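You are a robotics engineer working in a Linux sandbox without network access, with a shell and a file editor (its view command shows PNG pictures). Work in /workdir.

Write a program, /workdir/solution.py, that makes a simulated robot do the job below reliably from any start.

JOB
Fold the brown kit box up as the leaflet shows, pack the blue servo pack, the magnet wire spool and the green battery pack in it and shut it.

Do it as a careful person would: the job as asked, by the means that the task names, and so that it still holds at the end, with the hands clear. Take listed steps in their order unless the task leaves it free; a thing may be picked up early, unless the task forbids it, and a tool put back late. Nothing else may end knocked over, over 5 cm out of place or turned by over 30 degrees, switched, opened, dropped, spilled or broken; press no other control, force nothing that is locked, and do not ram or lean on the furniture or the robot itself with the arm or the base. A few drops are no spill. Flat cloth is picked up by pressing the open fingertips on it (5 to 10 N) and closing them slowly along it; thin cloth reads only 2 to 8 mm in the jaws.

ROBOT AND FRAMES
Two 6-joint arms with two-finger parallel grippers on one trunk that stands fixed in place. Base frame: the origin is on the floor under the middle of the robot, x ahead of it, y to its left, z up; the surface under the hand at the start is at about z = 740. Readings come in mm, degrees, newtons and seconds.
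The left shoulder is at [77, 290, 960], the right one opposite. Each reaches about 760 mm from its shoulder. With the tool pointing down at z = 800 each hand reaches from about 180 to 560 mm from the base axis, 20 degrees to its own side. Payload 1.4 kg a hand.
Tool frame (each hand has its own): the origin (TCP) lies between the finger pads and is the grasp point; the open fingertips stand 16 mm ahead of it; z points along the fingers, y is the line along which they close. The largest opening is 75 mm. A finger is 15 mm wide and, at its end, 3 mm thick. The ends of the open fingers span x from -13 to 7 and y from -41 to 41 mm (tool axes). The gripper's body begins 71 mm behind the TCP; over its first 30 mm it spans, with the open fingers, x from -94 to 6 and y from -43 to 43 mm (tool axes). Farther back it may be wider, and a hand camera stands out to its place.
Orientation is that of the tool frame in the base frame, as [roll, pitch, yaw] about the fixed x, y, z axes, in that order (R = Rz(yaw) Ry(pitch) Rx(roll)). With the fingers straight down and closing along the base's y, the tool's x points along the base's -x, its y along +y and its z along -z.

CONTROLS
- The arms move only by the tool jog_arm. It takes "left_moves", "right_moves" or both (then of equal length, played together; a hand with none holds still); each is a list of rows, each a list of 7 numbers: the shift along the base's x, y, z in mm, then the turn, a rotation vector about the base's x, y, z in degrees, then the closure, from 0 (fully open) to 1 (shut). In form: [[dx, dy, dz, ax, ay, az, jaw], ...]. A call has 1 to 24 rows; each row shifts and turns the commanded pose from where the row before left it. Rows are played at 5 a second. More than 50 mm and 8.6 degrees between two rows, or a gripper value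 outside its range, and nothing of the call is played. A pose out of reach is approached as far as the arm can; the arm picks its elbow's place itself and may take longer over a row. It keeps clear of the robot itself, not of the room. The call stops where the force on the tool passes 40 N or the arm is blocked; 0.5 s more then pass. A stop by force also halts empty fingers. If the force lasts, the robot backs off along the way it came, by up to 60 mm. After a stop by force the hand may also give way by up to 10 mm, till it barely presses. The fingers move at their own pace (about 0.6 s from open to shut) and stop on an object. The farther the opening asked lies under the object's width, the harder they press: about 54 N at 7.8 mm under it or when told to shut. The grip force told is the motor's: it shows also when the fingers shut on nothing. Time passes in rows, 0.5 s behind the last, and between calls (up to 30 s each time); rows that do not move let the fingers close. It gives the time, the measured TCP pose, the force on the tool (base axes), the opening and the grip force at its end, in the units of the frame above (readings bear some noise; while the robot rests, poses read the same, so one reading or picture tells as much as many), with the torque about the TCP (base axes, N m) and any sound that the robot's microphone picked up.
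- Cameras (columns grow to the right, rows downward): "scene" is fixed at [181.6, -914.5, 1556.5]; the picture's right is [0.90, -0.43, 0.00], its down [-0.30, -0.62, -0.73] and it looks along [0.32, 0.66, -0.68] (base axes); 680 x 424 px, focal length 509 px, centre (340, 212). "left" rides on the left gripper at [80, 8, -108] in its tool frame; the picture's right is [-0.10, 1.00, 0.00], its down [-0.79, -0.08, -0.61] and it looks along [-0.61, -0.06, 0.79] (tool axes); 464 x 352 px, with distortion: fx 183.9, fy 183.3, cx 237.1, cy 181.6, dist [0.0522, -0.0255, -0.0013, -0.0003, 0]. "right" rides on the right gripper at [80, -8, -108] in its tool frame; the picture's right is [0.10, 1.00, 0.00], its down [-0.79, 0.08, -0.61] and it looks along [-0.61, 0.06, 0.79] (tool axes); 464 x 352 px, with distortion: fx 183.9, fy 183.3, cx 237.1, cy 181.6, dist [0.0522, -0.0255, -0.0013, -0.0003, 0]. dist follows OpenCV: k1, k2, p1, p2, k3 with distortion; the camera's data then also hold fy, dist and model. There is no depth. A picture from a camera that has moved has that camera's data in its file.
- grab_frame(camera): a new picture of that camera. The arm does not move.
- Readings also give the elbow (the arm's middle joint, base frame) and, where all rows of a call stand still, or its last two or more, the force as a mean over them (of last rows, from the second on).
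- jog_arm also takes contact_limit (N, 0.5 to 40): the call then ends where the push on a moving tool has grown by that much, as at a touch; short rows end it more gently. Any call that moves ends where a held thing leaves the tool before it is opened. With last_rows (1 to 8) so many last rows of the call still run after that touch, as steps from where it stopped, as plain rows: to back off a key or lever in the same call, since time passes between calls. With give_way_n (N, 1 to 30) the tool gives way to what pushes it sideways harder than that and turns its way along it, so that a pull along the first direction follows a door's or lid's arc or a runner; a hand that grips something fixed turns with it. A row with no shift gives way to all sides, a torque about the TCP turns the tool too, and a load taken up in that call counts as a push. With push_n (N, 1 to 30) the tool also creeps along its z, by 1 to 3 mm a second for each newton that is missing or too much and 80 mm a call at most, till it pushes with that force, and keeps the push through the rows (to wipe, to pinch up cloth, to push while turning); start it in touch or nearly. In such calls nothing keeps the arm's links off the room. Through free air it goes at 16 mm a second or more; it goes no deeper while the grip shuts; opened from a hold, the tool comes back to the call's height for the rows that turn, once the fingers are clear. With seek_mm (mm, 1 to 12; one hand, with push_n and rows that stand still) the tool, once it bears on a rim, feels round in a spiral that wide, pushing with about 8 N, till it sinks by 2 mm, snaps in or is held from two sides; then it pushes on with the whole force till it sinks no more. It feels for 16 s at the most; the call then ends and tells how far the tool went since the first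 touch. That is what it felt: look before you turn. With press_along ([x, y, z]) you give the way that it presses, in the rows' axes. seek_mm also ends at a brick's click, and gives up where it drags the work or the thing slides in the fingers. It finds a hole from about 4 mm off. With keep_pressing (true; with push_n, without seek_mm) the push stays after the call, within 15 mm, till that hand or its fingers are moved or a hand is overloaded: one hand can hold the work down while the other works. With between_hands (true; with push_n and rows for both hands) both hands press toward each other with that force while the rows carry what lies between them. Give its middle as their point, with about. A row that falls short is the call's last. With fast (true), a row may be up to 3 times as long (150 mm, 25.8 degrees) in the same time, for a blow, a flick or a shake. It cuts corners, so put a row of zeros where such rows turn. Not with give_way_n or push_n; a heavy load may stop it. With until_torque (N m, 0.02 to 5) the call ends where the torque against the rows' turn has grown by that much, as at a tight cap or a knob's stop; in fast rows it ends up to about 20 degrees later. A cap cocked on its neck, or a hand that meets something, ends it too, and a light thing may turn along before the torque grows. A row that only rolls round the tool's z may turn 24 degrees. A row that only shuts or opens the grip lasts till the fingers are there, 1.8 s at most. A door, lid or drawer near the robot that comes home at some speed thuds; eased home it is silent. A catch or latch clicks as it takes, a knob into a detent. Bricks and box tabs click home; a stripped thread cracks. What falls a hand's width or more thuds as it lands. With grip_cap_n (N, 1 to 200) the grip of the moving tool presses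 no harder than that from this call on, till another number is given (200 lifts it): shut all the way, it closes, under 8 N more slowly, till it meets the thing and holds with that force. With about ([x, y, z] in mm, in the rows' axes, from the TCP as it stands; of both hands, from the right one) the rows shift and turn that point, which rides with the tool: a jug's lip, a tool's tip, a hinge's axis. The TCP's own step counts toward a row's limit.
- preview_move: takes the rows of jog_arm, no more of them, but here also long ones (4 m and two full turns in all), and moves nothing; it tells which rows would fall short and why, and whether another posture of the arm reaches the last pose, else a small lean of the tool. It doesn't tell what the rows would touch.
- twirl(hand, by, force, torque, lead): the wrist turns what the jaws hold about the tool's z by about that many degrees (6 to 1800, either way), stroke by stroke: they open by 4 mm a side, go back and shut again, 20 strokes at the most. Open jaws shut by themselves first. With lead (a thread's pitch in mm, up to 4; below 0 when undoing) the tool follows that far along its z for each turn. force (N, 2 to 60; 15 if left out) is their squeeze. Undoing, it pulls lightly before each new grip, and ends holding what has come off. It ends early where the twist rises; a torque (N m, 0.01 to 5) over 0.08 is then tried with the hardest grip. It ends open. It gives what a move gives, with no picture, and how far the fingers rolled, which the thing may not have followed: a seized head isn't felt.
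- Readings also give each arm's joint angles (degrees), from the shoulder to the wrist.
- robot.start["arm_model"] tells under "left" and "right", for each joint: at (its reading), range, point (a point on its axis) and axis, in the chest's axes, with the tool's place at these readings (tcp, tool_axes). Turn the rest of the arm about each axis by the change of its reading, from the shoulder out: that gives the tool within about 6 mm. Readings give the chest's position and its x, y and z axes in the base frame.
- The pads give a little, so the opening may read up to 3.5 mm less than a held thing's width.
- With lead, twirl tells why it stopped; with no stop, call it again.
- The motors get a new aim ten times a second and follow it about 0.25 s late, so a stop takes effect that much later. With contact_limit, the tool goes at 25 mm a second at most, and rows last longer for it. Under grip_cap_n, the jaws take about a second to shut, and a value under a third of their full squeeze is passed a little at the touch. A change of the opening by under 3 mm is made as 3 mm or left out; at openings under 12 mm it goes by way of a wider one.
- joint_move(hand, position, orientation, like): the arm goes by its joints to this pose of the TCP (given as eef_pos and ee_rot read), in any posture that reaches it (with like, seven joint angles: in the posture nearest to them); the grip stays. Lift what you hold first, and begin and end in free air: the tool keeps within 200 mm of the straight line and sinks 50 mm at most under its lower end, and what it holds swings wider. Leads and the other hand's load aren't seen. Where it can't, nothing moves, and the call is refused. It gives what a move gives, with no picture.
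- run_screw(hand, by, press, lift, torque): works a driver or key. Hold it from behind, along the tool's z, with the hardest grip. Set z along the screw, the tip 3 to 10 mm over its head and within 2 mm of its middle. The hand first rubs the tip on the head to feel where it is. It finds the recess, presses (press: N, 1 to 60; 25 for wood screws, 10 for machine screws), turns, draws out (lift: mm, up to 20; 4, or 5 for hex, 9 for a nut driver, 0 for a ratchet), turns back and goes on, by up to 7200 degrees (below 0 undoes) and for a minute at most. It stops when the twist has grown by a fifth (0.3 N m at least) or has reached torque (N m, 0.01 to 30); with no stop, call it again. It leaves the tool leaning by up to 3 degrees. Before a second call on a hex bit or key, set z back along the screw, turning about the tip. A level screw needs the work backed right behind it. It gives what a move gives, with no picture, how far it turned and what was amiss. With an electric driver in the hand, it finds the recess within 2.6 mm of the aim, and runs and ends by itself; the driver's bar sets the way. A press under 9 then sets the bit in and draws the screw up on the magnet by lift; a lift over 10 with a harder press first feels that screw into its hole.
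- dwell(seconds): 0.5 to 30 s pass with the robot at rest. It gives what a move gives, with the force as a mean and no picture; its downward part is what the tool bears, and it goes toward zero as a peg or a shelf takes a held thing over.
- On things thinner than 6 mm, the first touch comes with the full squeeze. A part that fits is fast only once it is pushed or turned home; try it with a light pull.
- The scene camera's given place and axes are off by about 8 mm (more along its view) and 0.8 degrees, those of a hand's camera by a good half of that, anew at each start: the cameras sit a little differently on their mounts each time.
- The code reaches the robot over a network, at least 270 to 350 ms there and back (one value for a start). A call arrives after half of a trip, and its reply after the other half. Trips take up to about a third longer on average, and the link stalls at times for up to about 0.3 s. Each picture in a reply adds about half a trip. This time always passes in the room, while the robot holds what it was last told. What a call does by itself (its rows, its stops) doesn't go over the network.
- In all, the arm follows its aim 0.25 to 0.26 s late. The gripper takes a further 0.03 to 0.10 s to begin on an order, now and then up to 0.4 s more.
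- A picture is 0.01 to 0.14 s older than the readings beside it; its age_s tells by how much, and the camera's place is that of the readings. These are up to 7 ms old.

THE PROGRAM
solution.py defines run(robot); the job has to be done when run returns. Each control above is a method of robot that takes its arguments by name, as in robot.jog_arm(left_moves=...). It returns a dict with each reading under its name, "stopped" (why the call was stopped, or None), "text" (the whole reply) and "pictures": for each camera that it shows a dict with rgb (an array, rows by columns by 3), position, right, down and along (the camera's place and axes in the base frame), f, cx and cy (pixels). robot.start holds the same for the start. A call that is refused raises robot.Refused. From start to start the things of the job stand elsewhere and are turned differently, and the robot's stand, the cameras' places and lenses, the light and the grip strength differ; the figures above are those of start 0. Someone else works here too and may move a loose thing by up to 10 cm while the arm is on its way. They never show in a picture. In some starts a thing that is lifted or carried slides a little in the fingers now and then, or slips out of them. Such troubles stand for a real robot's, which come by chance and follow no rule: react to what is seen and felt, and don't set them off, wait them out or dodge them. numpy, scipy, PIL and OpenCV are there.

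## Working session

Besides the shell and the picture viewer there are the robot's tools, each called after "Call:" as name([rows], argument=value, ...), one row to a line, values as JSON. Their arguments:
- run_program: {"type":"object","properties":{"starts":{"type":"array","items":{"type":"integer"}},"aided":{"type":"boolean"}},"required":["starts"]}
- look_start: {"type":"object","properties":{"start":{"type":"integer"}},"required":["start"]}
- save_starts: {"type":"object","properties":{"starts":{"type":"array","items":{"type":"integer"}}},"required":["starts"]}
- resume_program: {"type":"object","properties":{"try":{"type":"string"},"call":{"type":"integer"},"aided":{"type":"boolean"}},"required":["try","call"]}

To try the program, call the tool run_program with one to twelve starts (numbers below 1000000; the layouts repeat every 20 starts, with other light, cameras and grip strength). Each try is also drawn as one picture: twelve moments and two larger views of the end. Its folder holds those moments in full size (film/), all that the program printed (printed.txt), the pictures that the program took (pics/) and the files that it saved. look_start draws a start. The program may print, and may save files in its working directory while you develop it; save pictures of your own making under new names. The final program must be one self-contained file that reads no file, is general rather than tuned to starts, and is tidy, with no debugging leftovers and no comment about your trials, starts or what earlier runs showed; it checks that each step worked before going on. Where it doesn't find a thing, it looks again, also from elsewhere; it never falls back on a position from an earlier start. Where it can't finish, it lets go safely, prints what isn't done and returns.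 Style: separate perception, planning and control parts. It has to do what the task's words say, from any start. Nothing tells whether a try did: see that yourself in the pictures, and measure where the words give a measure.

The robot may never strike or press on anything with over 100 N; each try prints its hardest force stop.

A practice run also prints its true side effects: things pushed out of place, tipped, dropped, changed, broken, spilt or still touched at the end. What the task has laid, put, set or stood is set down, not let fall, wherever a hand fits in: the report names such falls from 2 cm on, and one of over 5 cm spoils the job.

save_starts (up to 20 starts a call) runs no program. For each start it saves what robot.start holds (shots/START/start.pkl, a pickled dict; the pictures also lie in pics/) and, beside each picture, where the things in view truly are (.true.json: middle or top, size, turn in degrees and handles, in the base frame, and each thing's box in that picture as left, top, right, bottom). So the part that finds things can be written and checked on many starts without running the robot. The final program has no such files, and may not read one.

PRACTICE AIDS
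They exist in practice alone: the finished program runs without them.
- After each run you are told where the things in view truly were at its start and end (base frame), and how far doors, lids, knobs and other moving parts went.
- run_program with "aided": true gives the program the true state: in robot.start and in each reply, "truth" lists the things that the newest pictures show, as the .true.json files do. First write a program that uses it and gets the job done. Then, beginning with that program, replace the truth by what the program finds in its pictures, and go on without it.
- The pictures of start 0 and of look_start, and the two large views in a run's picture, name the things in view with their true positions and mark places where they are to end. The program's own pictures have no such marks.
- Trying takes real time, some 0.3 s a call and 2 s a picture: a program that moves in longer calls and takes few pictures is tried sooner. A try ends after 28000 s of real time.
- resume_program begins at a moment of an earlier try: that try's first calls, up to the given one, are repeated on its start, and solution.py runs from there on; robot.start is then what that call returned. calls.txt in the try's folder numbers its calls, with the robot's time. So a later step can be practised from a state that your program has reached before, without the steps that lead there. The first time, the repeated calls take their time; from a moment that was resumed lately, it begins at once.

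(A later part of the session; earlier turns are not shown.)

Call:
resume_program(try="071_start12", call=404, aided=true)

```text
start 12: the program ran to its end; ended at 1276 s after 159 calls; force stops 0; side effects: none; picture: runs/078_start12/film.png
truly, at the start (base frame, mm): brown kit box middle [298.0, 78.0, 741.0], turned -145.0 degrees; blue servo pack middle [551.0, 172.0, 752.0], turned 88.0 degrees; brown kit box inside top [299.0, 77.0, 743.0], turned -145.0 degrees; magnet wire spool middle [535.0, 24.0, 751.0], turned -67.0 degrees; green battery pack middle [553.0, -116.0, 751.0], turned 123.0 degrees; brown kit box right back ear middle [266.0, -65.0, 741.0], turned to 0.0 degrees (shut 90.0, open 0.0); brown kit box right lid wing middle [330.0, -139.0, 741.0], turned to 0.0 degrees (shut 90.0, open 0.0); brown kit box right side middle [209.0, 16.0, 741.0], turned to -0.0 degrees (shut 90.0, open 0.0); brown kit box back wall middle [355.0, -3.0, 741.0], turned to -0.0 degrees (shut 90.0, open 0.0); brown kit box lid middle [409.0, -80.0, 741.0], turned to 0.0 degrees (shut 90.0, open 0.0); brown kit box front wall middle [241.0, 160.0, 741.0], turned to -0.0 degrees (shut 90.0, open 0.0); brown kit box wall top middle [225.0, 183.0, 741.0], turned to -0.0 degrees (shut 90.0, open 0.0); brown kit box left front ear middle [329.0, 223.0, 741.0], turned to -0.0 degrees (shut 90.0, open 0.0); brown kit box inner wall middle [209.0, 205.0, 741.0], turned to 0.0 degrees (shut 90.0, open 0.0); brown kit box left side middle [387.0, 140.0, 741.0], turned to -0.0 degrees (shut 90.0, open 0.0); brown kit box right front ear middle [151.0, 99.0, 741.0], turned to -0.0 degrees (shut 90.0, open 0.0)
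truly, at the end (base frame, mm): brown kit box middle [285.0, 5.0, 741.0], turned -166.0 degrees; blue servo pack middle [267.0, -33.0, 755.0], turned 10.0 degrees; brown kit box inside top [286.0, 3.0, 743.0], turned -166.0 degrees; magnet wire spool middle [324.0, 6.0, 754.0], turned -89.0 degrees; green battery pack middle [245.0, 19.0, 754.0], turned -167.0 degrees; red t-shirt middle [295.0, 402.0, 775.0], its own corners (two of the hem, then the upper outer ends) [[249.0, 396.0, 743.0], [290.0, 389.0, 741.0], [341.0, 333.0, 741.0], [275.0, 504.0, 741.0]], the middle of its top edge [348.0, 416.0, 747.0], 20% lying open; folded blue t-shirt middle [346.0, -350.0, 771.0], turned -89.0 degrees; folded blue t-shirt middle [349.0, -346.0, 750.0], turned -91.0 degrees; brown kit box lid flap middle [322.0, -144.0, 904.0], turned to 60.1 degrees (shut 90.0, open 0.0); brown kit box lid middle [319.0, -135.0, 824.0], turned to 51.9 degrees (shut 90.0, open 0.0); brown kit box right lid wing middle [239.0, -137.0, 832.0], turned to 91.6 degrees (shut 90.0, open 0.0); brown kit box left lid wing middle [392.0, -100.0, 832.0], turned to 92.1 degrees (shut 90.0, open 0.0); blue tray middle [279.0, -570.0, 757.0], turned -90.0 degrees; brown kit box back wall middle [309.0, -90.0, 750.0], turned to 19.2 degrees (shut 90.0, open 0.0); green t-shirt middle [553.0, 415.0, 775.0], its own corners (two of the hem, then the upper outer ends) [[598.0, 420.0, 743.0], [557.0, 427.0, 741.0], [507.0, 487.0, 741.0], [573.0, 313.0, 741.0]], the middle of its top edge [499.0, 401.0, 747.0], 20% lying open; brown kit box wall top middle [268.0, 74.0, 791.0], turned to 86.3 degrees (shut 90.0, open 0.0)
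truly, parts that move: brown kit box right back ear turns from 90 (shut) to 0 (open) degrees: 0 at the start, 0 to 92.1 on the way, 86 at the end; brown kit box right lid wing turns from 90 (shut) to 0 (open) degrees: 0 at the start, 0 to 97.2 on the way, 91.6 at the end; brown kit box right side turns from 90 (shut) to 0 (open) degrees: -0 at the start, -0 to 89 on the way, 89 at the end; brown kit box back wall turns from 90 (shut) to 0 (open) degrees: -0 at the start, -0.1 to 90.5 on the way, 19.2 at the end; brown kit box lid turns from 90 (shut) to 0 (open) degrees: 0 at the start, -0.1 to 98.2 on the way, 51.9 at the end; brown kit box front wall turns from 90 (shut) to 0 (open) degrees: -0 at the start, -0 to 89.4 on the way, 89.4 at the end; brown kit box wall top turns from 90 (shut) to 0 (open) degrees: -0 at the start, -0 to 86.7 on the way, 86.3 at the end; brown kit box left front ear turns from 90 (shut) to 0 (open) degrees: -0 at the start, -0 to -0 on the way, -0 at the end
```

```bash
cd /workdir; cut -c1-260 runs/078_start12/out.txt | tail -90
```

```text
424/979  see r m0.98/98 (314,44,21) z+0 T(327,51,22) 
424/979 RAISE_LID  r 0 5 -8 room 24
428/991  see r m0.99/100 (316,44,21) z+0 T(327,51,22) bw 33/36(2)
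430/997 == snapshot 5
433/1006  parts l magn - T(606,-34,-57) blue (543,165,-90) T(551,172,88) gree - T(555,-120,129)
433/1006 PICK_UP blue servo pack l [180, 0] 5 0 -0 -0 2 -2 room 16 44
438/1016  see l m0.98/158 (318,47,21) z+2 T(327,51,22) 
438/1016 SET_DOWN  l [180, 0] 5 0 -0 -0 2 -2 room 16
441/1022  parts l blue (-31,-28,-182)in T(-27,-29,-4)
441/1022 == snapshot 6
443/1026  parts l magn (602,-43,16) T(606,-34,-57) gree (548,-128,-53) T(555,-120,129)
445/1030  parts l magn (609,-49,-37) T(606,-34,-57) gree (553,-138,-53) T(555,-120,129)
445/1030 PICK_UP magnet wire spool l [0, 0] 45 -1 -41 -1 0 10 room 24 48
449/1039 STOP ('stopped in row 6 (left hand): the held thing left the tool; the commanded pose is now the measured one',)
449/1039 LETGO
450/1039  parts l magn (548,-47,-48) T(551,-40,-51)
453/1046  see l m1.00/123 (317,45,21) z+0 T(327,51,22) 
456/1056  parts r magn (544,-45,44) T(551,-40,-51) gree (546,-126,-52) T(555,-120,129)
456/1056 PICK_UP magnet wire spool r [0, 0] 25 -1 105 -0 -1 7 room 24 48
461/1066  see r m0.78/64 (318,49,21) z+6 T(327,51,22) 
461/1066 SET_DOWN  r [0, 0] 25 -1 105 -0 -1 7 room 24
464/1073  parts r magn (41,-3,7)in T(38,-5,-102)
464/1073 == snapshot 7
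466/1078  parts r gree (550,-133,-54) T(555,-120,129)
466/1078 PICK_UP green battery pack r [0, 0] 7 -3 1 1 -1 -0 room 9 32
470/1086  parts r gree (551,-131,-53) T(555,-120,129)
470/1086 PICK_UP green battery pack r [0, 0] 6 -3 -0 0 -1 1 room 8 32
476/1100  see r m0.97/123 (318,49,21) z+2 T(327,51,22) 
476/1100 SET_DOWN  r [0, 0] 6 -3 -0 0 -1 1 room 8
478/1106 STOP ('the part has come down on something',)
478/1106 LETGO
479/1111 SET_DOWN  r [0, 0] 6 -3 -0 0 -1 1 room 8
482/1116  parts r gree (553,-130,-55) T(555,-119,127)
485/1124  see r m0.87/106 (318,50,21) z+2 T(327,51,22) 
487/1131  parts r gree (548,-130,-54) T(555,-119,127)
487/1131 PICK_UP green battery pack r [0, 0] 5 -4 -1 1 -1 -2 room 10 32
492/1143  see r m0.97/123 (317,49,21) z+2 T(327,51,22) 
492/1143 SET_DOWN  r [0, 0] 5 -4 -1 1 -1 -2 room 10
495/1149  parts r gree (-31,25,-2)in T(-36,29,-181)
495/1149 == snapshot 8
497/1151  see r m0.97/134 (317,51,21) z+2 T(327,51,22) 
499/1156  see r m0.93/110 (313,46,21) z+1 T(327,51,22) 
500/1158 SHUT_LID  r 0 -14 -11 room 24
506/1168 TUCK_FLAP  r 0 -14 -11 room 24 130
507/1171     r g[-14.  -9. 130.] e[-3. -2.  1.] F[ 4.  2. -0.] w75/75 flap=60 lid=34 nwg=97 bw=90
508/1173     r g[-14.  -8. 129.] e[2. 8. 3.] F[-4. -3. -0.] w75/75 flap=60 lid=34 nwg=97 bw=90
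509/1174     r g[-14.  -8. 129.] e[1. 1. 2.] F[-2. -3.  0.] w75/75 flap=60 lid=31 nwg=97 bw=90
510/1175     r g[-14.  -9. 126.] e[ 0. -2.  7.] F[-4. -4.  3.] w68/67 flap=71 lid=28 nwg=97 bw=90
511/1177     r g[-14.  -9. 120.] e[ 1.  2. 11.] F[-5. -4.  4.] w68/67 flap=71 lid=30 nwg=97 bw=90
512/1178     r g[-14.  -9. 120.] e[ 0.  2. 10.] F[-4. -3.  6.] w68/67 flap=71 lid=32 nwg=97 bw=89
513/1179     r g[-14.  -9. 120.] e[ 0.  2. 10.] F[-3. -2.  8.] w68/67 flap=71 lid=33 nwg=97 bw=88
514/1180     r g[-14. -10. 112.] e[-0. -3.  8.] F[-3. -2.  7.] w68/67 flap=71 lid=57 nwg=97 bw=70
515/1182     r g[-14. -10. 112.] e[-0. -3.  8.] F[-3. -1.  8.] w68/67 flap=71 lid=58 nwg=97 bw=70
516/1183     r g[-14. -10. 112.] e[ 0. -3.  8.] F[-4. -3.  8.] w68/67 flap=71 lid=58 nwg=97 bw=70
518/1186     r g[-14. -10. 106.] e[-1. -9.  5.] F[-2. -4.  8.] w64/64 flap=94 lid=58 nwg=97 bw=70
519/1187     r g[-14. -10. 106.] e[-0. -9.  5.] F[-3. -5. 10.] w64/64 flap=94 lid=58 nwg=97 bw=70
520/1189     r g[-14. -10. 106.] e[-0. -8.  5.] F[-2. -5.  9.] w64/64 flap=94 lid=58 nwg=96 bw=71
522/1192     r g[-14.  -8. 100.] e[ -0. -11.   7.] F[-4. -7. 11.] w62/61 flap=93 lid=58 nwg=96 bw=71
523/1193     r g[-14.  -8. 100.] e[-0. -9.  6.] F[ 0. -4. 12.] w62/61 flap=92 lid=58 nwg=96 bw=72
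524/1194     r g[-14.  -8. 100.] e[ 0. -8.  6.] F[ 2. -2. 13.] w63/61 flap=91 lid=58 nwg=96 bw=72
526/1197     r g[-14.  -4.  94.] e[ 1. -9. 11.] F[ 2. -2. 14.] w57/57 flap=100 lid=58 nwg=95 bw=74
527/1199     r g[-14.  -4.  94.] e[ 0. -7.  8.] F[-0. -4. 14.] w59/57 lid=58 flap=95 nwg=94 bw=75
528/1200     r g[-14.  -4.  94.] e[ 0. -7.  8.] F[-2. -2. 13.] w59/57 lid=58 flap=95 nwg=94 bw=75
529/1202     r g[-14.  -0.  88.] e[  0. -12.  14.] F[-5. -8. 14.] w55/54 lid=58 flap=100 nwg=94 bw=74
530/1203     r g[-14.  -0.  88.] e[  0. -10.  13.] F[-3. -6. 13.] w56/54 lid=58 flap=100 nwg=93 bw=75
531/1204     r g[-14.  -0.  88.] e[ 0. -9. 13.] F[-2. -7. 13.] w56/54 lid=58 flap=100 nwg=93 bw=76
532/1205     r g[-14.   3.  82.] e[  0. -10.  19.] F[-5. -8. 15.] w55/54 lid=58 flap=100 nwg=92 bw=76
533/1206     r g[-14.   3.  82.] e[ 0. -9. 18.] F[-4. -5. 14.] w56/54 lid=58 flap=100 nwg=92 bw=77
534/1208     r g[-14.   3.  82.] e[ 0. -8. 18.] F[-3. -5. 14.] w56/54 lid=58 flap=100 nwg=92 bw=77
535/1209     r g[-14.   4.  76.] e[  0. -12.  24.] F[-2. -5. 16.] w53/51 lid=58 flap=103 nwg=92 bw=76
536/1210     r g[-14.   4.  76.] e[  0. -12.  24.] F[-2. -5. 16.] w53/51 lid=58 flap=103 nwg=92 bw=76
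537/1211     r g[-14.   4.  76.] e[  0. -12.  23.] F[-3. -4. 16.] w52/51 lid=58 flap=103 nwg=92 bw=76
538/1213     r g[-14.   7.  71.] e[  1. -15.  29.] F[ 4.  4. 17.] w53/51 lid=58 flap=103 nwg=92 bw=76
539/1214     r g[-14.   7.  71.] e[  1. -15.  29.] F[ 3.  3. 16.] w53/51 lid=58 flap=103 nwg=92 bw=76
540/1215     r g[-14.   7.  71.] e[  1. -14.  29.] F[ 3.  2. 16.] w53/51 lid=58 flap=104 nwg=92 bw=76
541/1217     r g[-14.   9.  67.] e[  0. -19.  31.] F[ 4.  3. 15.] w56/54 lid=58 flap=97 nwg=92 bw=76
542/1218     r g[-14.   9.  67.] e[  0. -19.  32.] F[ 4.  2. 15.] w56/54 lid=58 flap=97 nwg=92 bw=76
543/1220     r g[-14.   9.  67.] e[  0. -19.  32.] F[ 4.  3. 15.] w56/54 lid=58 flap=97 nwg=92 bw=76
544/1223     r g[-14.  15.  52.] e[ -4. -14.  10.] F[-4. -5. 12.] w58/58 lid=97 nwg=92 flap=80
547/1228  see r m0.98/128 (288,167,18) z+3 T(292,169,20) bw 19/20(2) lid 53/52(2) flap 61/60(6)
547/1228 station (288,167,18) -> (276,-0,13) -77>24 1s
550/1241  see l m0.94/74 (284,165,19) z-0 T(292,169,20) flap 61(6)
550/1241 TOW  l ['far side', (90.0), 180] -0 0 room 24
554/1255  see l m0.87/103 (276,1,13) z+4 T(285,5,14) flap 61(6)
557/1264  see r m0.92/125 (274,3,12) z+1 T(285,5,14) flap 61(4)
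559/1268  see r m0.99/102 (270,-1,12) z+0 T(285,5,14) flap 59/60(4)
560/1270 FAILED shutting the lid enough
560/1270 LETGO
561/1273 == snapshot 9
563/1275 end flap=60 lid=52 nwg=92 fwg=92 bw=19 wt=86 cpu 27
```

View /workdir/runs/078_start12/film.png

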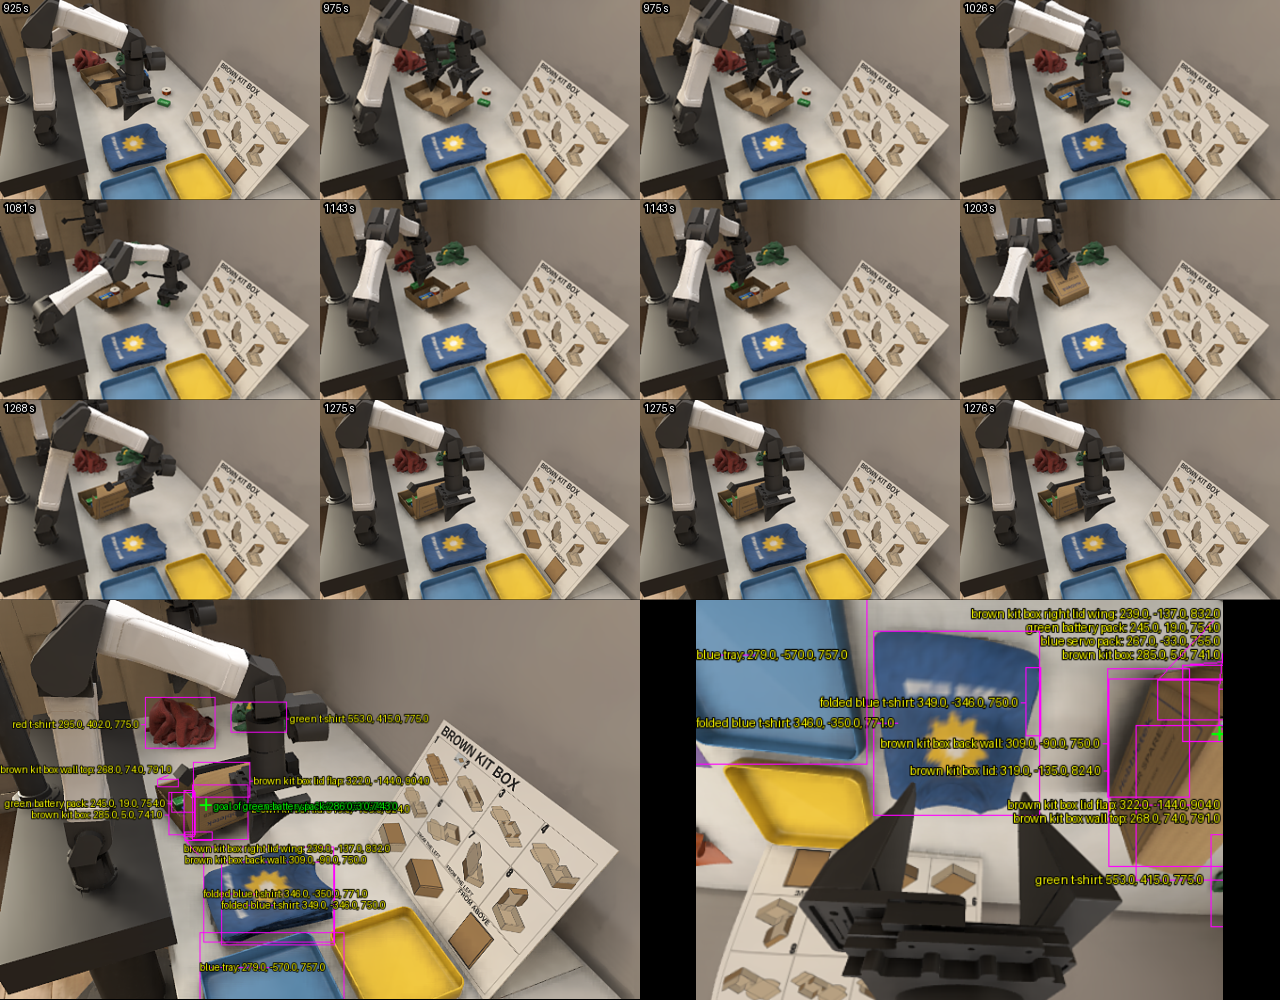

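```bash
cd /workdir; python dev/rp.py 078 12 500 548 bw,lid,flap 2>&1 | cut -c1-220; ls runs/078_start12/pics | tail -60 | tr '\n' ' '; grep -n "class Shutting" -A95 src/e2_steps.py
```

```text
500 r n3 [-39 -313 126][-38 -270 161] z[11 38] w56/56 G0 F[2 -3 -2] (327,51,22) flap=59 lid=0 bw=36  
501 r n8 [-25 -231 137][-25 -188 173] z[12 39] w56/56 G0 F[4 -4 0] (327,51,22) flap=62 lid=1 bw=48  
502 r n4 [-24 -181 162][-24 -138 199] z[12 39] w56/56 G0 F[5 -3 1] (327,51,22) flap=62 lid=3 bw=62  
503 r n4 [-25 -127 168][-25 -84 205] z[12 39] w56/56 G0 F[4 -1 1] (327,51,22) flap=71 lid=6 bw=74  
504 r n4 [-25 -76 161][-24 -33 197] z[12 38] w56/56 G0 F[2 -0 2] (327,51,22) flap=77 lid=8 bw=87  
505 r n4 [-28 -41 147][-27 8 175] z[11 29] w56/56 G1 F[-5 -1 1] (327,51,22) flap=86 lid=20 bw=90  
506 r n3 [-28 -20 137][-27 32 158] z[11 21] w56/56 G1 F[-5 -3 2] (327,51,22) flap=83 lid=33 bw=90  
507 r n10 [-25 -22 133][-26 43 171] z[11 29] w75/75 G0 F[4 2 -0] (321,64,20) flap=60 lid=34 bw=90  
508 r n4 [-24 -20 134][-27 53 152] z[11 14] w75/75 G0 F[-4 -4 -0] (322,74,19) flap=60 lid=34 bw=90  
509 r n2 [-26 -27 133][-28 46 149] z[11 12] w75/75 G0 F[-2 -3 0] (322,74,19) flap=60 lid=31 bw=90  
510 r n2 [-26 -31 135][-28 36 145] z[12 9] w68/67 G3 F[-4 -4 3] (322,74,19) flap=71 lid=28 bw=90  
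511 r n2 [-26 -28 133][-28 39 141] z[12 7] w68/67 G3 F[-5 -4 4] (322,74,19) flap=71 lid=30 bw=90  
512 r n2 [-26 -28 132][-28 39 140] z[12 7] w68/67 G3 F[-4 -3 6] (322,74,19) flap=71 lid=32 bw=89  
513 r n2 [-26 -28 132][-28 39 140] z[12 7] w68/67 G4 F[-3 -2 8] (322,74,19) flap=71 lid=33 bw=88  
514 r n2 [-26 -34 123][-28 34 123] z[12 0] w68/67 G5 F[-3 -2 7] (322,74,19) flap=71 lid=57 bw=70  
515 r n2 [-26 -34 123][-28 34 123] z[12 0] w68/67 G5 F[-3 -1 8] (322,74,19) flap=71 lid=58 bw=70  
516 r n2 [-26 -34 123][-28 34 123] z[12 0] w68/67 G6 F[-4 -3 8] (322,74,19) flap=71 lid=58 bw=70  
517 r n2 [-25 -43 116][-27 20 107] z[12 -7] w64/64 G2 F[0 0 3] (322,74,19) flap=95 lid=58 bw=70  row 2 (right hand): the held thing left the tool;
518 l n1 [37 232 172][61 303 172] z[1 -0] w75/75 G0 F[2 -1 1]r n1 [-26 -40 114][-28 23 105] z[12 -7] w64/64 G3 F[-2 -4 8] (322,74,19) flap=94 lid=58 bw=70  
519 r n2 [-26 -39 113][-28 24 105] z[12 -7] w64/64 G5 F[-2 -5 10] (322,74,19) flap=94 lid=58 bw=70  
520 r n2 [-26 -39 113][-28 25 105] z[12 -7] w64/64 G6 F[-2 -5 9] (322,74,19) flap=94 lid=58 bw=71  
521 r n2 [-25 -44 113][-28 16 98] z[12 -13] w61/61 G2 F[-0 1 2] (322,74,19) flap=94 lid=57 bw=70  row 2 (right hand): the held thing left the tool;
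522 l n1 [37 232 171][60 303 171] z[1 -0] w75/75 G0 F[1 -1 2]r n1 [-26 -40 110][-28 20 95] z[12 -13] w62/61 G6 F[-3 -7 11] (322,74,19) flap=93 lid=58 bw=71  
523 r n2 [-26 -38 109][-28 23 94] z[12 -13] w62/61 G10 F[0 -4 12] (322,74,19) flap=92 lid=58 bw=72  
524 r n2 [-26 -37 109][-28 24 95] z[13 -13] w63/61 G10 F[3 -2 13] (322,74,19) flap=91 lid=58 bw=72  
525 r n2 [-26 -38 111][-27 14 91] z[13 -20] w56/57 G3 F[0 0 3] (322,74,20) flap=102 lid=57 bw=73  row 2 (right hand): the held thing left the tool;
526 l n2 [41 231 171][66 302 171] z[1 -0] w75/75 G0 F[1 1 1]r n2 [-26 -33 107][-27 21 88] z[13 -19] w57/57 G10 F[2 -2 14] (322,74,20) flap=100 lid=58 bw=74  
527 r n2 [-26 -34 105][-26 22 84] z[13 -20] w59/57 G14 F[-0 -4 14] (321,75,20) lid=58 flap=95 bw=75  
528 r n2 [-26 -34 105][-26 22 84] z[13 -20] w59/57 G13 F[-2 -3 13] (321,75,20) lid=58 flap=95 bw=75  
529 r n2 [-26 -34 104][-27 17 82] z[13 -23] w55/54 G10 F[-5 -8 14] (321,75,20) lid=58 flap=100 bw=74  
530 r n2 [-26 -32 104][-27 18 81] z[13 -23] w56/54 G11 F[-3 -6 13] (321,75,20) lid=58 flap=100 bw=75  
531 r n2 [-26 -32 104][-27 19 81] z[13 -24] w56/54 G12 F[-2 -7 13] (321,75,20) lid=58 flap=100 bw=76  
532 r n2 [-25 -30 103][-27 20 78] z[13 -25] w55/54 G10 F[-5 -8 15] (321,75,20) lid=58 flap=100 bw=76  
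533 r n2 [-26 -28 102][-27 22 77] z[13 -25] w56/54 G11 F[-3 -5 14] (321,75,20) lid=58 flap=100 bw=77  
534 r n2 [-25 -28 102][-26 22 77] z[13 -25] w56/54 G12 F[-3 -5 14] (320,75,20) lid=58 flap=100 bw=77  
535 r n2 [-25 -30 102][-26 17 78] z[14 -27] w53/51 G15 F[-2 -5 16] (320,75,20) lid=58 flap=103 bw=76  
536 r n2 [-25 -30 102][-26 17 78] z[14 -27] w53/51 G15 F[-2 -5 16] (320,75,20) lid=58 flap=103 bw=76  
537 r n2 [-25 -30 102][-26 17 78] z[14 -27] w52/51 G14 F[-3 -4 16] (320,75,20) lid=58 flap=103 bw=76  
538 r n2 [-24 -30 103][-25 17 78] z[14 -26] w53/51 G15 F[4 4 17] (320,75,20) lid=58 flap=103 bw=76  
539 r n2 [-25 -29 103][-25 18 78] z[14 -27] w53/51 G15 F[3 3 16] (320,75,21) lid=58 flap=103 bw=76  
540 r n2 [-25 -29 103][-25 18 78] z[14 -27] w53/51 G15 F[3 2 16] (320,75,21) lid=58 flap=104 bw=76  
541 r n2 [-25 -34 101][-25 17 76] z[14 -25] w56/54 G16 F[4 3 15] (319,76,21) lid=58 flap=97 bw=76  
542 r n2 [-24 -34 101][-25 17 76] z[14 -25] w56/54 G14 F[4 2 15] (319,76,21) lid=58 flap=97 bw=76  
543 r n2 [-24 -34 101][-25 17 77] z[14 -25] w56/54 G15 F[4 3 15] (319,76,21) lid=58 flap=97 bw=76  
544 r n11 [-30 -113 64][-32 -56 68] z[10 4] w58/58 G1 F[-4 -5 12] (294,163,18) lid=97 flap=80 bw=-0  
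545 r n4 [-31 -112 63][-33 -54 67] z[10 4] w58/58 G1 F[-1 -4 15] (294,163,18) lid=98 flap=79 bw=-0  
546 r n13 [-27 -184 173][-28 -140 211] z[11 40] w58/56 G0 F[3 1 0] (292,169,20) flap=60 lid=52 bw=20  
548 r n14 [-193 -511 171][-167 -441 172] z[1 1] w74/75 G0 F[4 -1 1] (292,169,20)  
473_right.json 473_right.png 480_right.json 480_right.png 482_right.json 482_right.png 486_right.json 486_right.png 491_left.json 491_left.png 496_left.json 496_left.png 499_left.json 499_left.png 502_left.json 502_left.png 504_left.json 504_left.png 509_left.json 509_left.png 512_left.json 512_left.png 515_right.json 515_right.png 520_right.json 520_right.png 523_right.json 523_right.png 525_right.json 525_right.png 530_right.json 530_right.png 536_right.json 536_right.png 542_right.json 542_right.png 545_right.json 545_right.png 547_right.json 547_right.png 553_right.json 553_right.png 556_right.json 556_right.png 558_right.json 558_right.png 560_right.json 560_right.png 609_right.json 609_right.png 612_left.json 612_left.png 616_left.json 616_left.png 619_right.json 619_right.png 622_right.json 622_right.png 626_scene.json 626_scene.png 359:class Shutting(Pushing):
360-    """The fore fingertip pushes the lid over by its flap, which also presses the box on the table.  The rear one takes
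361-    the lid over; the fore finger then catches the flap's edge, bends it and leads it in behind the front wall."""
362-    end = 124.0
363-    # the lid's angle, the rear fingertip's way from the flap's crease, the hand's lean against the lid, the opening
364-    course = vec((131, 36, 37, 75), (132, 39, 39, 67), (134, 44, 40, 67), (137, 50, 42, 67), (140, 54, 45, 64), (144, 56, 46, 61),
365-                 (149, 56, 48, 57), (154, 56, 47, 54), (159, 56, 44, 54), (163, 56, 40, 51), (167, 55, 35, 51), (170, 54, 29, 54))
366-
367-    def pose(self, values, angle, clear=0.0):
368-        slope = angle + self.flap + 10 * ramp(angle, max(self.start, 55), max(self.start + 15, 90))
369-        tip = self.corner(angle) + 27 * self.radial(slope) - (CARD / 2 + clear) * self.normal(slope)
370-        force = np.interp(angle, (35, 100), (0.5, 1.8)) * self.normal(angle) - 3 * ramp(angle, 58, 85) * self.radial(angle)
371-        return self.hand(values, tip, 1, np.interp(angle, (100, self.end), (-40, -22)), 56, force * (clear == 0) * (self.lid < 25))
372-
373-    def bearing(self, values, angle, overlap, tilt, gap, force=1.0):
374-        tip = self.corner(angle) - overlap * self.radial(angle) - CARD / 2 * self.normal(angle)
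375-        return self.hand(values, tip, -1, min(angle + tilt - 180, 23), gap, force * self.normal(angle))
376-
377-    def seat(self, values, least):
378-        return self.bearing(values, least, 36, 19, FULL_GAP)
379-
380-    def tuck(self, values, least):
381-        return [self.bearing(values, max(angle, least), *others) for angle, *others in self.course]
382-
383-    def pressing(self, values, angle, force):
384-        return self.bearing(values, angle, 50, -6, 58, force)
385-
386-    def overlook(self, values):
387-        return self.hand(values, vec(0, 56, 125), 1, 5, 50)
388-
389-    def poses(self, *values):
390-        return [*super().poses(*values), self.pose(values, 95), *self.tuck(values, 0)[7::2], self.overlook(values), self.pressing(values, 180, 10)]
391-
392-
393-@dataclass(frozen=True)
394-class Hold(Step):
395-    """The shut fingers press the card down, within spread of a spot; the kind tells the spot's y."""
396-    kinds: tuple = field()
397-    spread: tuple
398-    force: float
399-
400-    @property
401-    def ranges(self):
402-        return [(-s, 0, s, 3) for s in self.spread] + [(-170, 0, 170, 1), (-28, 0, 28, 4), (-28, 0, 28, 4)]
403-
404-    def poses(self, spot, x, y, yaw, lean_x, lean_y):
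405-        pose = Pose(scaled(X, x) + scaled(Y, spot + y) + CARD * Z, tool_axes(yaw, scaled(X, lean_x) + scaled(Y, lean_y)),
406-                    FINGERTIP, 0, -self.force * Z)
407-        return [pose.raised(HOVER), pose]
408-
409-
410-class LidHold(Hold):
411-    """It keeps clear of where the flap gets to when the back wall is pushed square."""
412-
413-    def obstacles(self, frame):
414-        return [Slab(patch(frame.to_base(vec(*[(x, y, 0) for x in (-78, 78) for y in (-75, 0)]))), 212, 170)]
415-
416-
417-@dataclass(frozen=True)
418-class Tow(Step):
419-    """A standing flap is pinched, and the box slid from one frame to another.  The kind tells the flap's crease,
420-    its angle, and which way the hand faces."""
421-    kinds: tuple = field()
422-    start: Frame
423-    goal: Frame
424-    ranges = (-25, 0, 25, 3), (-25, 0, 25, 5)
425-
426-    def grip(self, kind, slide, lean, shut=True):
427-        c, angle, facing = kind
428-        height = max(c.length * sin(angle) - 18, 12)
429-        face, edge = height * cos(angle) / sin(angle), c.length * cos(angle)
430-        place = c.spot + (face + edge) / 2 * c.out + scaled(c.along, slide) + height * Z
431-        return Pose(place, tool_axes(heading(c.along) + facing) @ turn(Y, lean), FINGERTIP, 0 if shut else abs(edge - face) + 32)
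432-
433-    def poses(self, *values):
434-        astride = self.grip(*values, False)
435-        arrived = astride.moved(self.goal, self.start)
436-        return [astride.raised(HOVER), astride, arrived, arrived.raised(HOVER)]
437-
438-
439-@dataclass(frozen=True)
440-class Carry(Step):
441-    """A part is taken from one frame and set down near another, with a margin round it; the kind tells how the jaws
442-    are turned to it at either.  The hand leans about the line of closing, and at first a little across it."""
443-    part: Part
444-    source: Frame
445-    target: Frame
446-    leeway: tuple
447-    margin: float
448-    kinds: tuple = field()
449-
450-    @property
451-    def ranges(self):
452-        along, across, turning = self.leeway
453-        spin = (-180, 0, 180, 0) if self.part.round else (-6, 0, 6, 3)
454-        return (-25, 0, 52, 8), (-7, 0, 7, 8), spin, (-along, 0, along, 6), (-across, 0, across, 6), (-turning, 0, turning, 4)
```

```bash
cd /workdir; cat src/f2_hands.py | sed -n 150,267p; grep -n "def shut_lid" -B2 -A40 src/g_job.py; cat dev/rp.py
```

```text
        held = arm.width > CARD / 3
        if held:
            for pose in stroke.path(values):
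                arm.go(pose, torque=-20 * pose.push[2] * X, rows=1)
            arm.wait(4)
            rig.play()
            last = stroke.pose(values, 22, 88, 42)
            arm.go(last, gap=0, torque=ZERO, rows=10)
        arm.go(last, rows=3).wait(1).go(last.backed(45), step=15)
        rig.play(settle=True, grip_cap_n=26)
        return held

    def tuck_front(self, arm, stroke, values):
        """Tells whether the tabs may have gone into their slots."""
        rig = self.rig
        arm.go(stroke.ready(values), step=12)
        self.follow(arm, stroke.path(values), grip_cap_n=30)
        arm.jaws(0).wait(3)
        rig.play()
        squeezed = 2 * CARD < arm.width < 5 * CARD
        if squeezed:
            self.press_home(arm, stroke, values)
        arm.jaws(40).move(force=ZERO, rows=2)
        for pose in stroke.parting(values):
            arm.go(pose, step=15)
        rig.play(settle=True, grip_cap_n=NO_CAP)
        return squeezed

    def press_home(self, arm, stroke, values):
        """Bear down on the ridge with the hand's heel.  The tabs click home as the jaws ease their hold."""
        rig = self.rig
        arm.go(stroke.pressing(values, 0), rows=8)
        for force in (32, 34, 34):
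            clicks = rig.clicks
            arm.go(stroke.pressing(values, force), rows=9).wait(3)
            rig.play(grip_cap_n=8)
            arm.jaws(14).wait(3)
            rig.play()
            if rig.clicks > clicks:
                return
            arm.go(stroke.pressing(values, 8), rows=4).wait(2)

    def lift_lid(self, arm, stroke, values):
        """Lift the lid by its flap, far enough for it to stay off the table."""
        rig, astride = self.rig, stroke.astride(values)
        arm.go(astride, step=14).go(stroke.pose(values, stroke.start, 0), force=ZERO, rows=5).wait(3)
        rig.play(grip_cap_n=22)
        arm.go(stroke.pose(values, stroke.start, stroke.lean), rows=6).wait(3)
        rig.play()
        for angle in np.arange(stroke.end, stroke.start, -4)[::-1]:
            arm.go(stroke.pose(values, angle, stroke.lean), rows=1)
        arm.wait(2)
        for angle in np.arange(stroke.end, 21, -6):
            arm.go(stroke.pose(values, angle, np.clip(angle - 30, 0, stroke.lean)), force=ZERO, rows=1)
        rig.play()
        arm.jaws(60).wait(3).shift(50 * Z)
        rig.play(settle=True, grip_cap_n=NO_CAP)

    def push_lid(self, arm, stroke, values):
        arm.go(stroke.ready(values), step=15)
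        for pose in stroke.path(values):
            arm.go(pose, step=14)
        self.rig.play(grip_cap_n=NO_CAP)

    def raise_lid(self, arm, stroke, values):
        """Push the back wall square, and let it come back slowly."""
        self.push_lid(arm, stroke, values)
        for angle in np.arange(stroke.end, 46, -7):
            arm.go(stroke.pose(values, angle), force=ZERO)
        clear = stroke.pose(values, 46, 20)
        arm.go(clear).go(clear.backed(70))
        self.rig.play(settle=True)

    def tuck_flap(self, arm, stroke, values, least):
        """Take the lid over at this angle, and press it down with its flap inside.  Tells whether it went down."""
        rig, pressed = self.rig, stroke.pressing(values, 180, 5)
        arm.move(force=ZERO, rows=3).go(stroke.seat(values, least), rows=6).wait(1)
        rig.play()
        self.follow(arm, stroke.tuck(values, least))
        arm.go(stroke.pressing(values, 175, 4), rows=6).go(pressed, rows=3).wait(2)
        rig.play()
        return arm.tip[2] < pressed.place[2] + 13

    def shut_lid(self, arm, stroke, values):
        self.push_lid(arm, stroke, values)
        if any(self.tuck_flap(arm, stroke, values, least) for least in (130, 146, 146)):
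            arm.move(force=Y - 10 * Z).wait(3)
            self.rig.play()
        arm.move(force=ZERO).shift(12 * Z).shift(50 * Z).go(stroke.pose(values, 100, 10))
        self.rig.play(settle=True)

    def pick_up(self, arm, part, pose, span):
        """Tells whether the part is in the jaws; the arm's frame is the part's."""
        rig, sink = self.rig, (pose.gap - span) / 2 * abs(pose.axes[2, 1])
        arm.go(pose.raised(40)).go(pose, step=10).wait(1)
        rig.play()
        if arm.tip[2] < pose.place[2] + 11:
            arm.jaws(0).shift(-sink * Z, rows=4).wait(3)
            rig.play(grip_cap_n=45)
        if not span - 6 < arm.width < span + 4 or arm.gap:
            arm.jaws(pose.gap).wait(3).go(pose.raised(HOVER))
            rig.play(settle=True)
            return False
        arm.load = (part.outline()[0] - pose.place) @ pose.axes + pose.point
        arm.shift(20 * Z, step=10)
        rig.play()
        return True

    def set_down(self, arm, pose):
        arm.go(pose.raised(max(arm.goal[2], 18))).go(pose.raised(18), step=18).go(pose, step=6).move(force=-2.5 * Z).wait(2)
        self.rig.play()
        if arm.tip[2] > pose.place[2] + 13:
            arm.go(pose.raised(HOVER), step=18)
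            self.rig.play()
            raise Stopped("the part has come down on something")
        arm.load = NOTHING
        arm.jaws(pose.gap + 8).move(force=ZERO).wait(3).go(pose.raised(HOVER + 10), gap=arm.gap, step=18)
        self.rig.play(settle=True)
"""rp.py RUN START a b [panels]: per call, the calibrated fingertip in the true box frame;  rp.py RUN START pics i j k: contact sheet"""
import sys; sys.path.insert(0,'/workdir/dev')
from data import *
d=glob.glob('/workdir/runs/%03d_start%s'%(int(sys.argv[1]),sys.argv[2]))[0]; log=pickle.load(open(d+'/log.pkl','rb'))
SHORT=dict(zip(PANEL_NAMES,'floor fw wt iw bw lid flap fs ffe fbe fwg ns nfe nbe nwg'.split()))
base=0
if os.path.exists(d+'/base.txt'): base=int(open(d+'/base.txt').read())
if sys.argv[3]=='pics':
    ims=[]
    for i in map(int,sys.argv[4:]):
        k,kw,r=log[i-base]; cam,data=list(r['pictures'].items())[0]; im=np.asarray(data['rgb'],np.uint8)[...,::-1]
        im=im[::-1,::-1].copy() if cam!='scene' else cv2.resize(im[60:320,70:413],(464,352)); cv2.putText(im,'%d %s'%(i,cam),(4,18),0,.55,(0,255,255),2); ims.append(im)
    grid(ims,min(3,len(ims))); sys.exit()
sn=sorted(glob.glob(d+'/snap_*.pkl')); off={h:pickle.load(open(sn[0],'rb'))['cams'][h][0] for h in HANDS} if sn else pickle.load(open(d+'/off.pkl','rb'))
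a,b=map(int,sys.argv[3:5]); W=sys.argv[5].split(',') if sys.argv[5:] else []; T={}
for i,(k,kw,r) in enumerate(log):
    seen={tname(t['name']):t for t in r.get('truth',[])}; T.update(seen)
    if not a<=i+base<=b: continue
    f=T['floor']; f=Frame(vec(*f['centre'][:2],740),wrap(f['yaw']+180)); s='%d %s'%(i+base,k[:4]+' '+kw.get('camera',''))
    for h in HANDS:
        if kw.get(h+'_moves'):
            q=Chain(h).joints(*read_pose(r,h)); p,ax=Chain(h,off[h]).tcp(q); A=f.axes.T@ax
            w=r[h+'_gripper_width']; s+='%s n%d %s%s z%s w%.0f/%.0f G%.0f F%s'%(h[0],len(kw[h+'_moves']),f.from_base(p+ax@(FINGERTIP-w/2*Y)).round(0),f.from_base(p+ax@(FINGERTIP+w/2*Y)).round(0),np.degrees(np.arcsin(A[:2,2])).round(0),w,75*(1-kw[h+'_moves'][-1][6]),r[h+'_finger_force'],(f.axes.T@vec(*r[h+'_contact_force'])).round(0))
    if k=='jog_arm': print(re.sub(r'\[ ','[',re.sub(' +',' ',s.replace('jog_','').replace('. ',' ').replace('.]',']'))),'(%.0f,%.0f,%.0f)'%(*f.origin[:2],f.yaw),*['%s=%.0f'%(SHORT[n],t['now']) for n,t in seen.items() if SHORT.get(n) in W and 'now' in t],r.get('heard') or '',(r.get('stopped') or '')[11:60])
```

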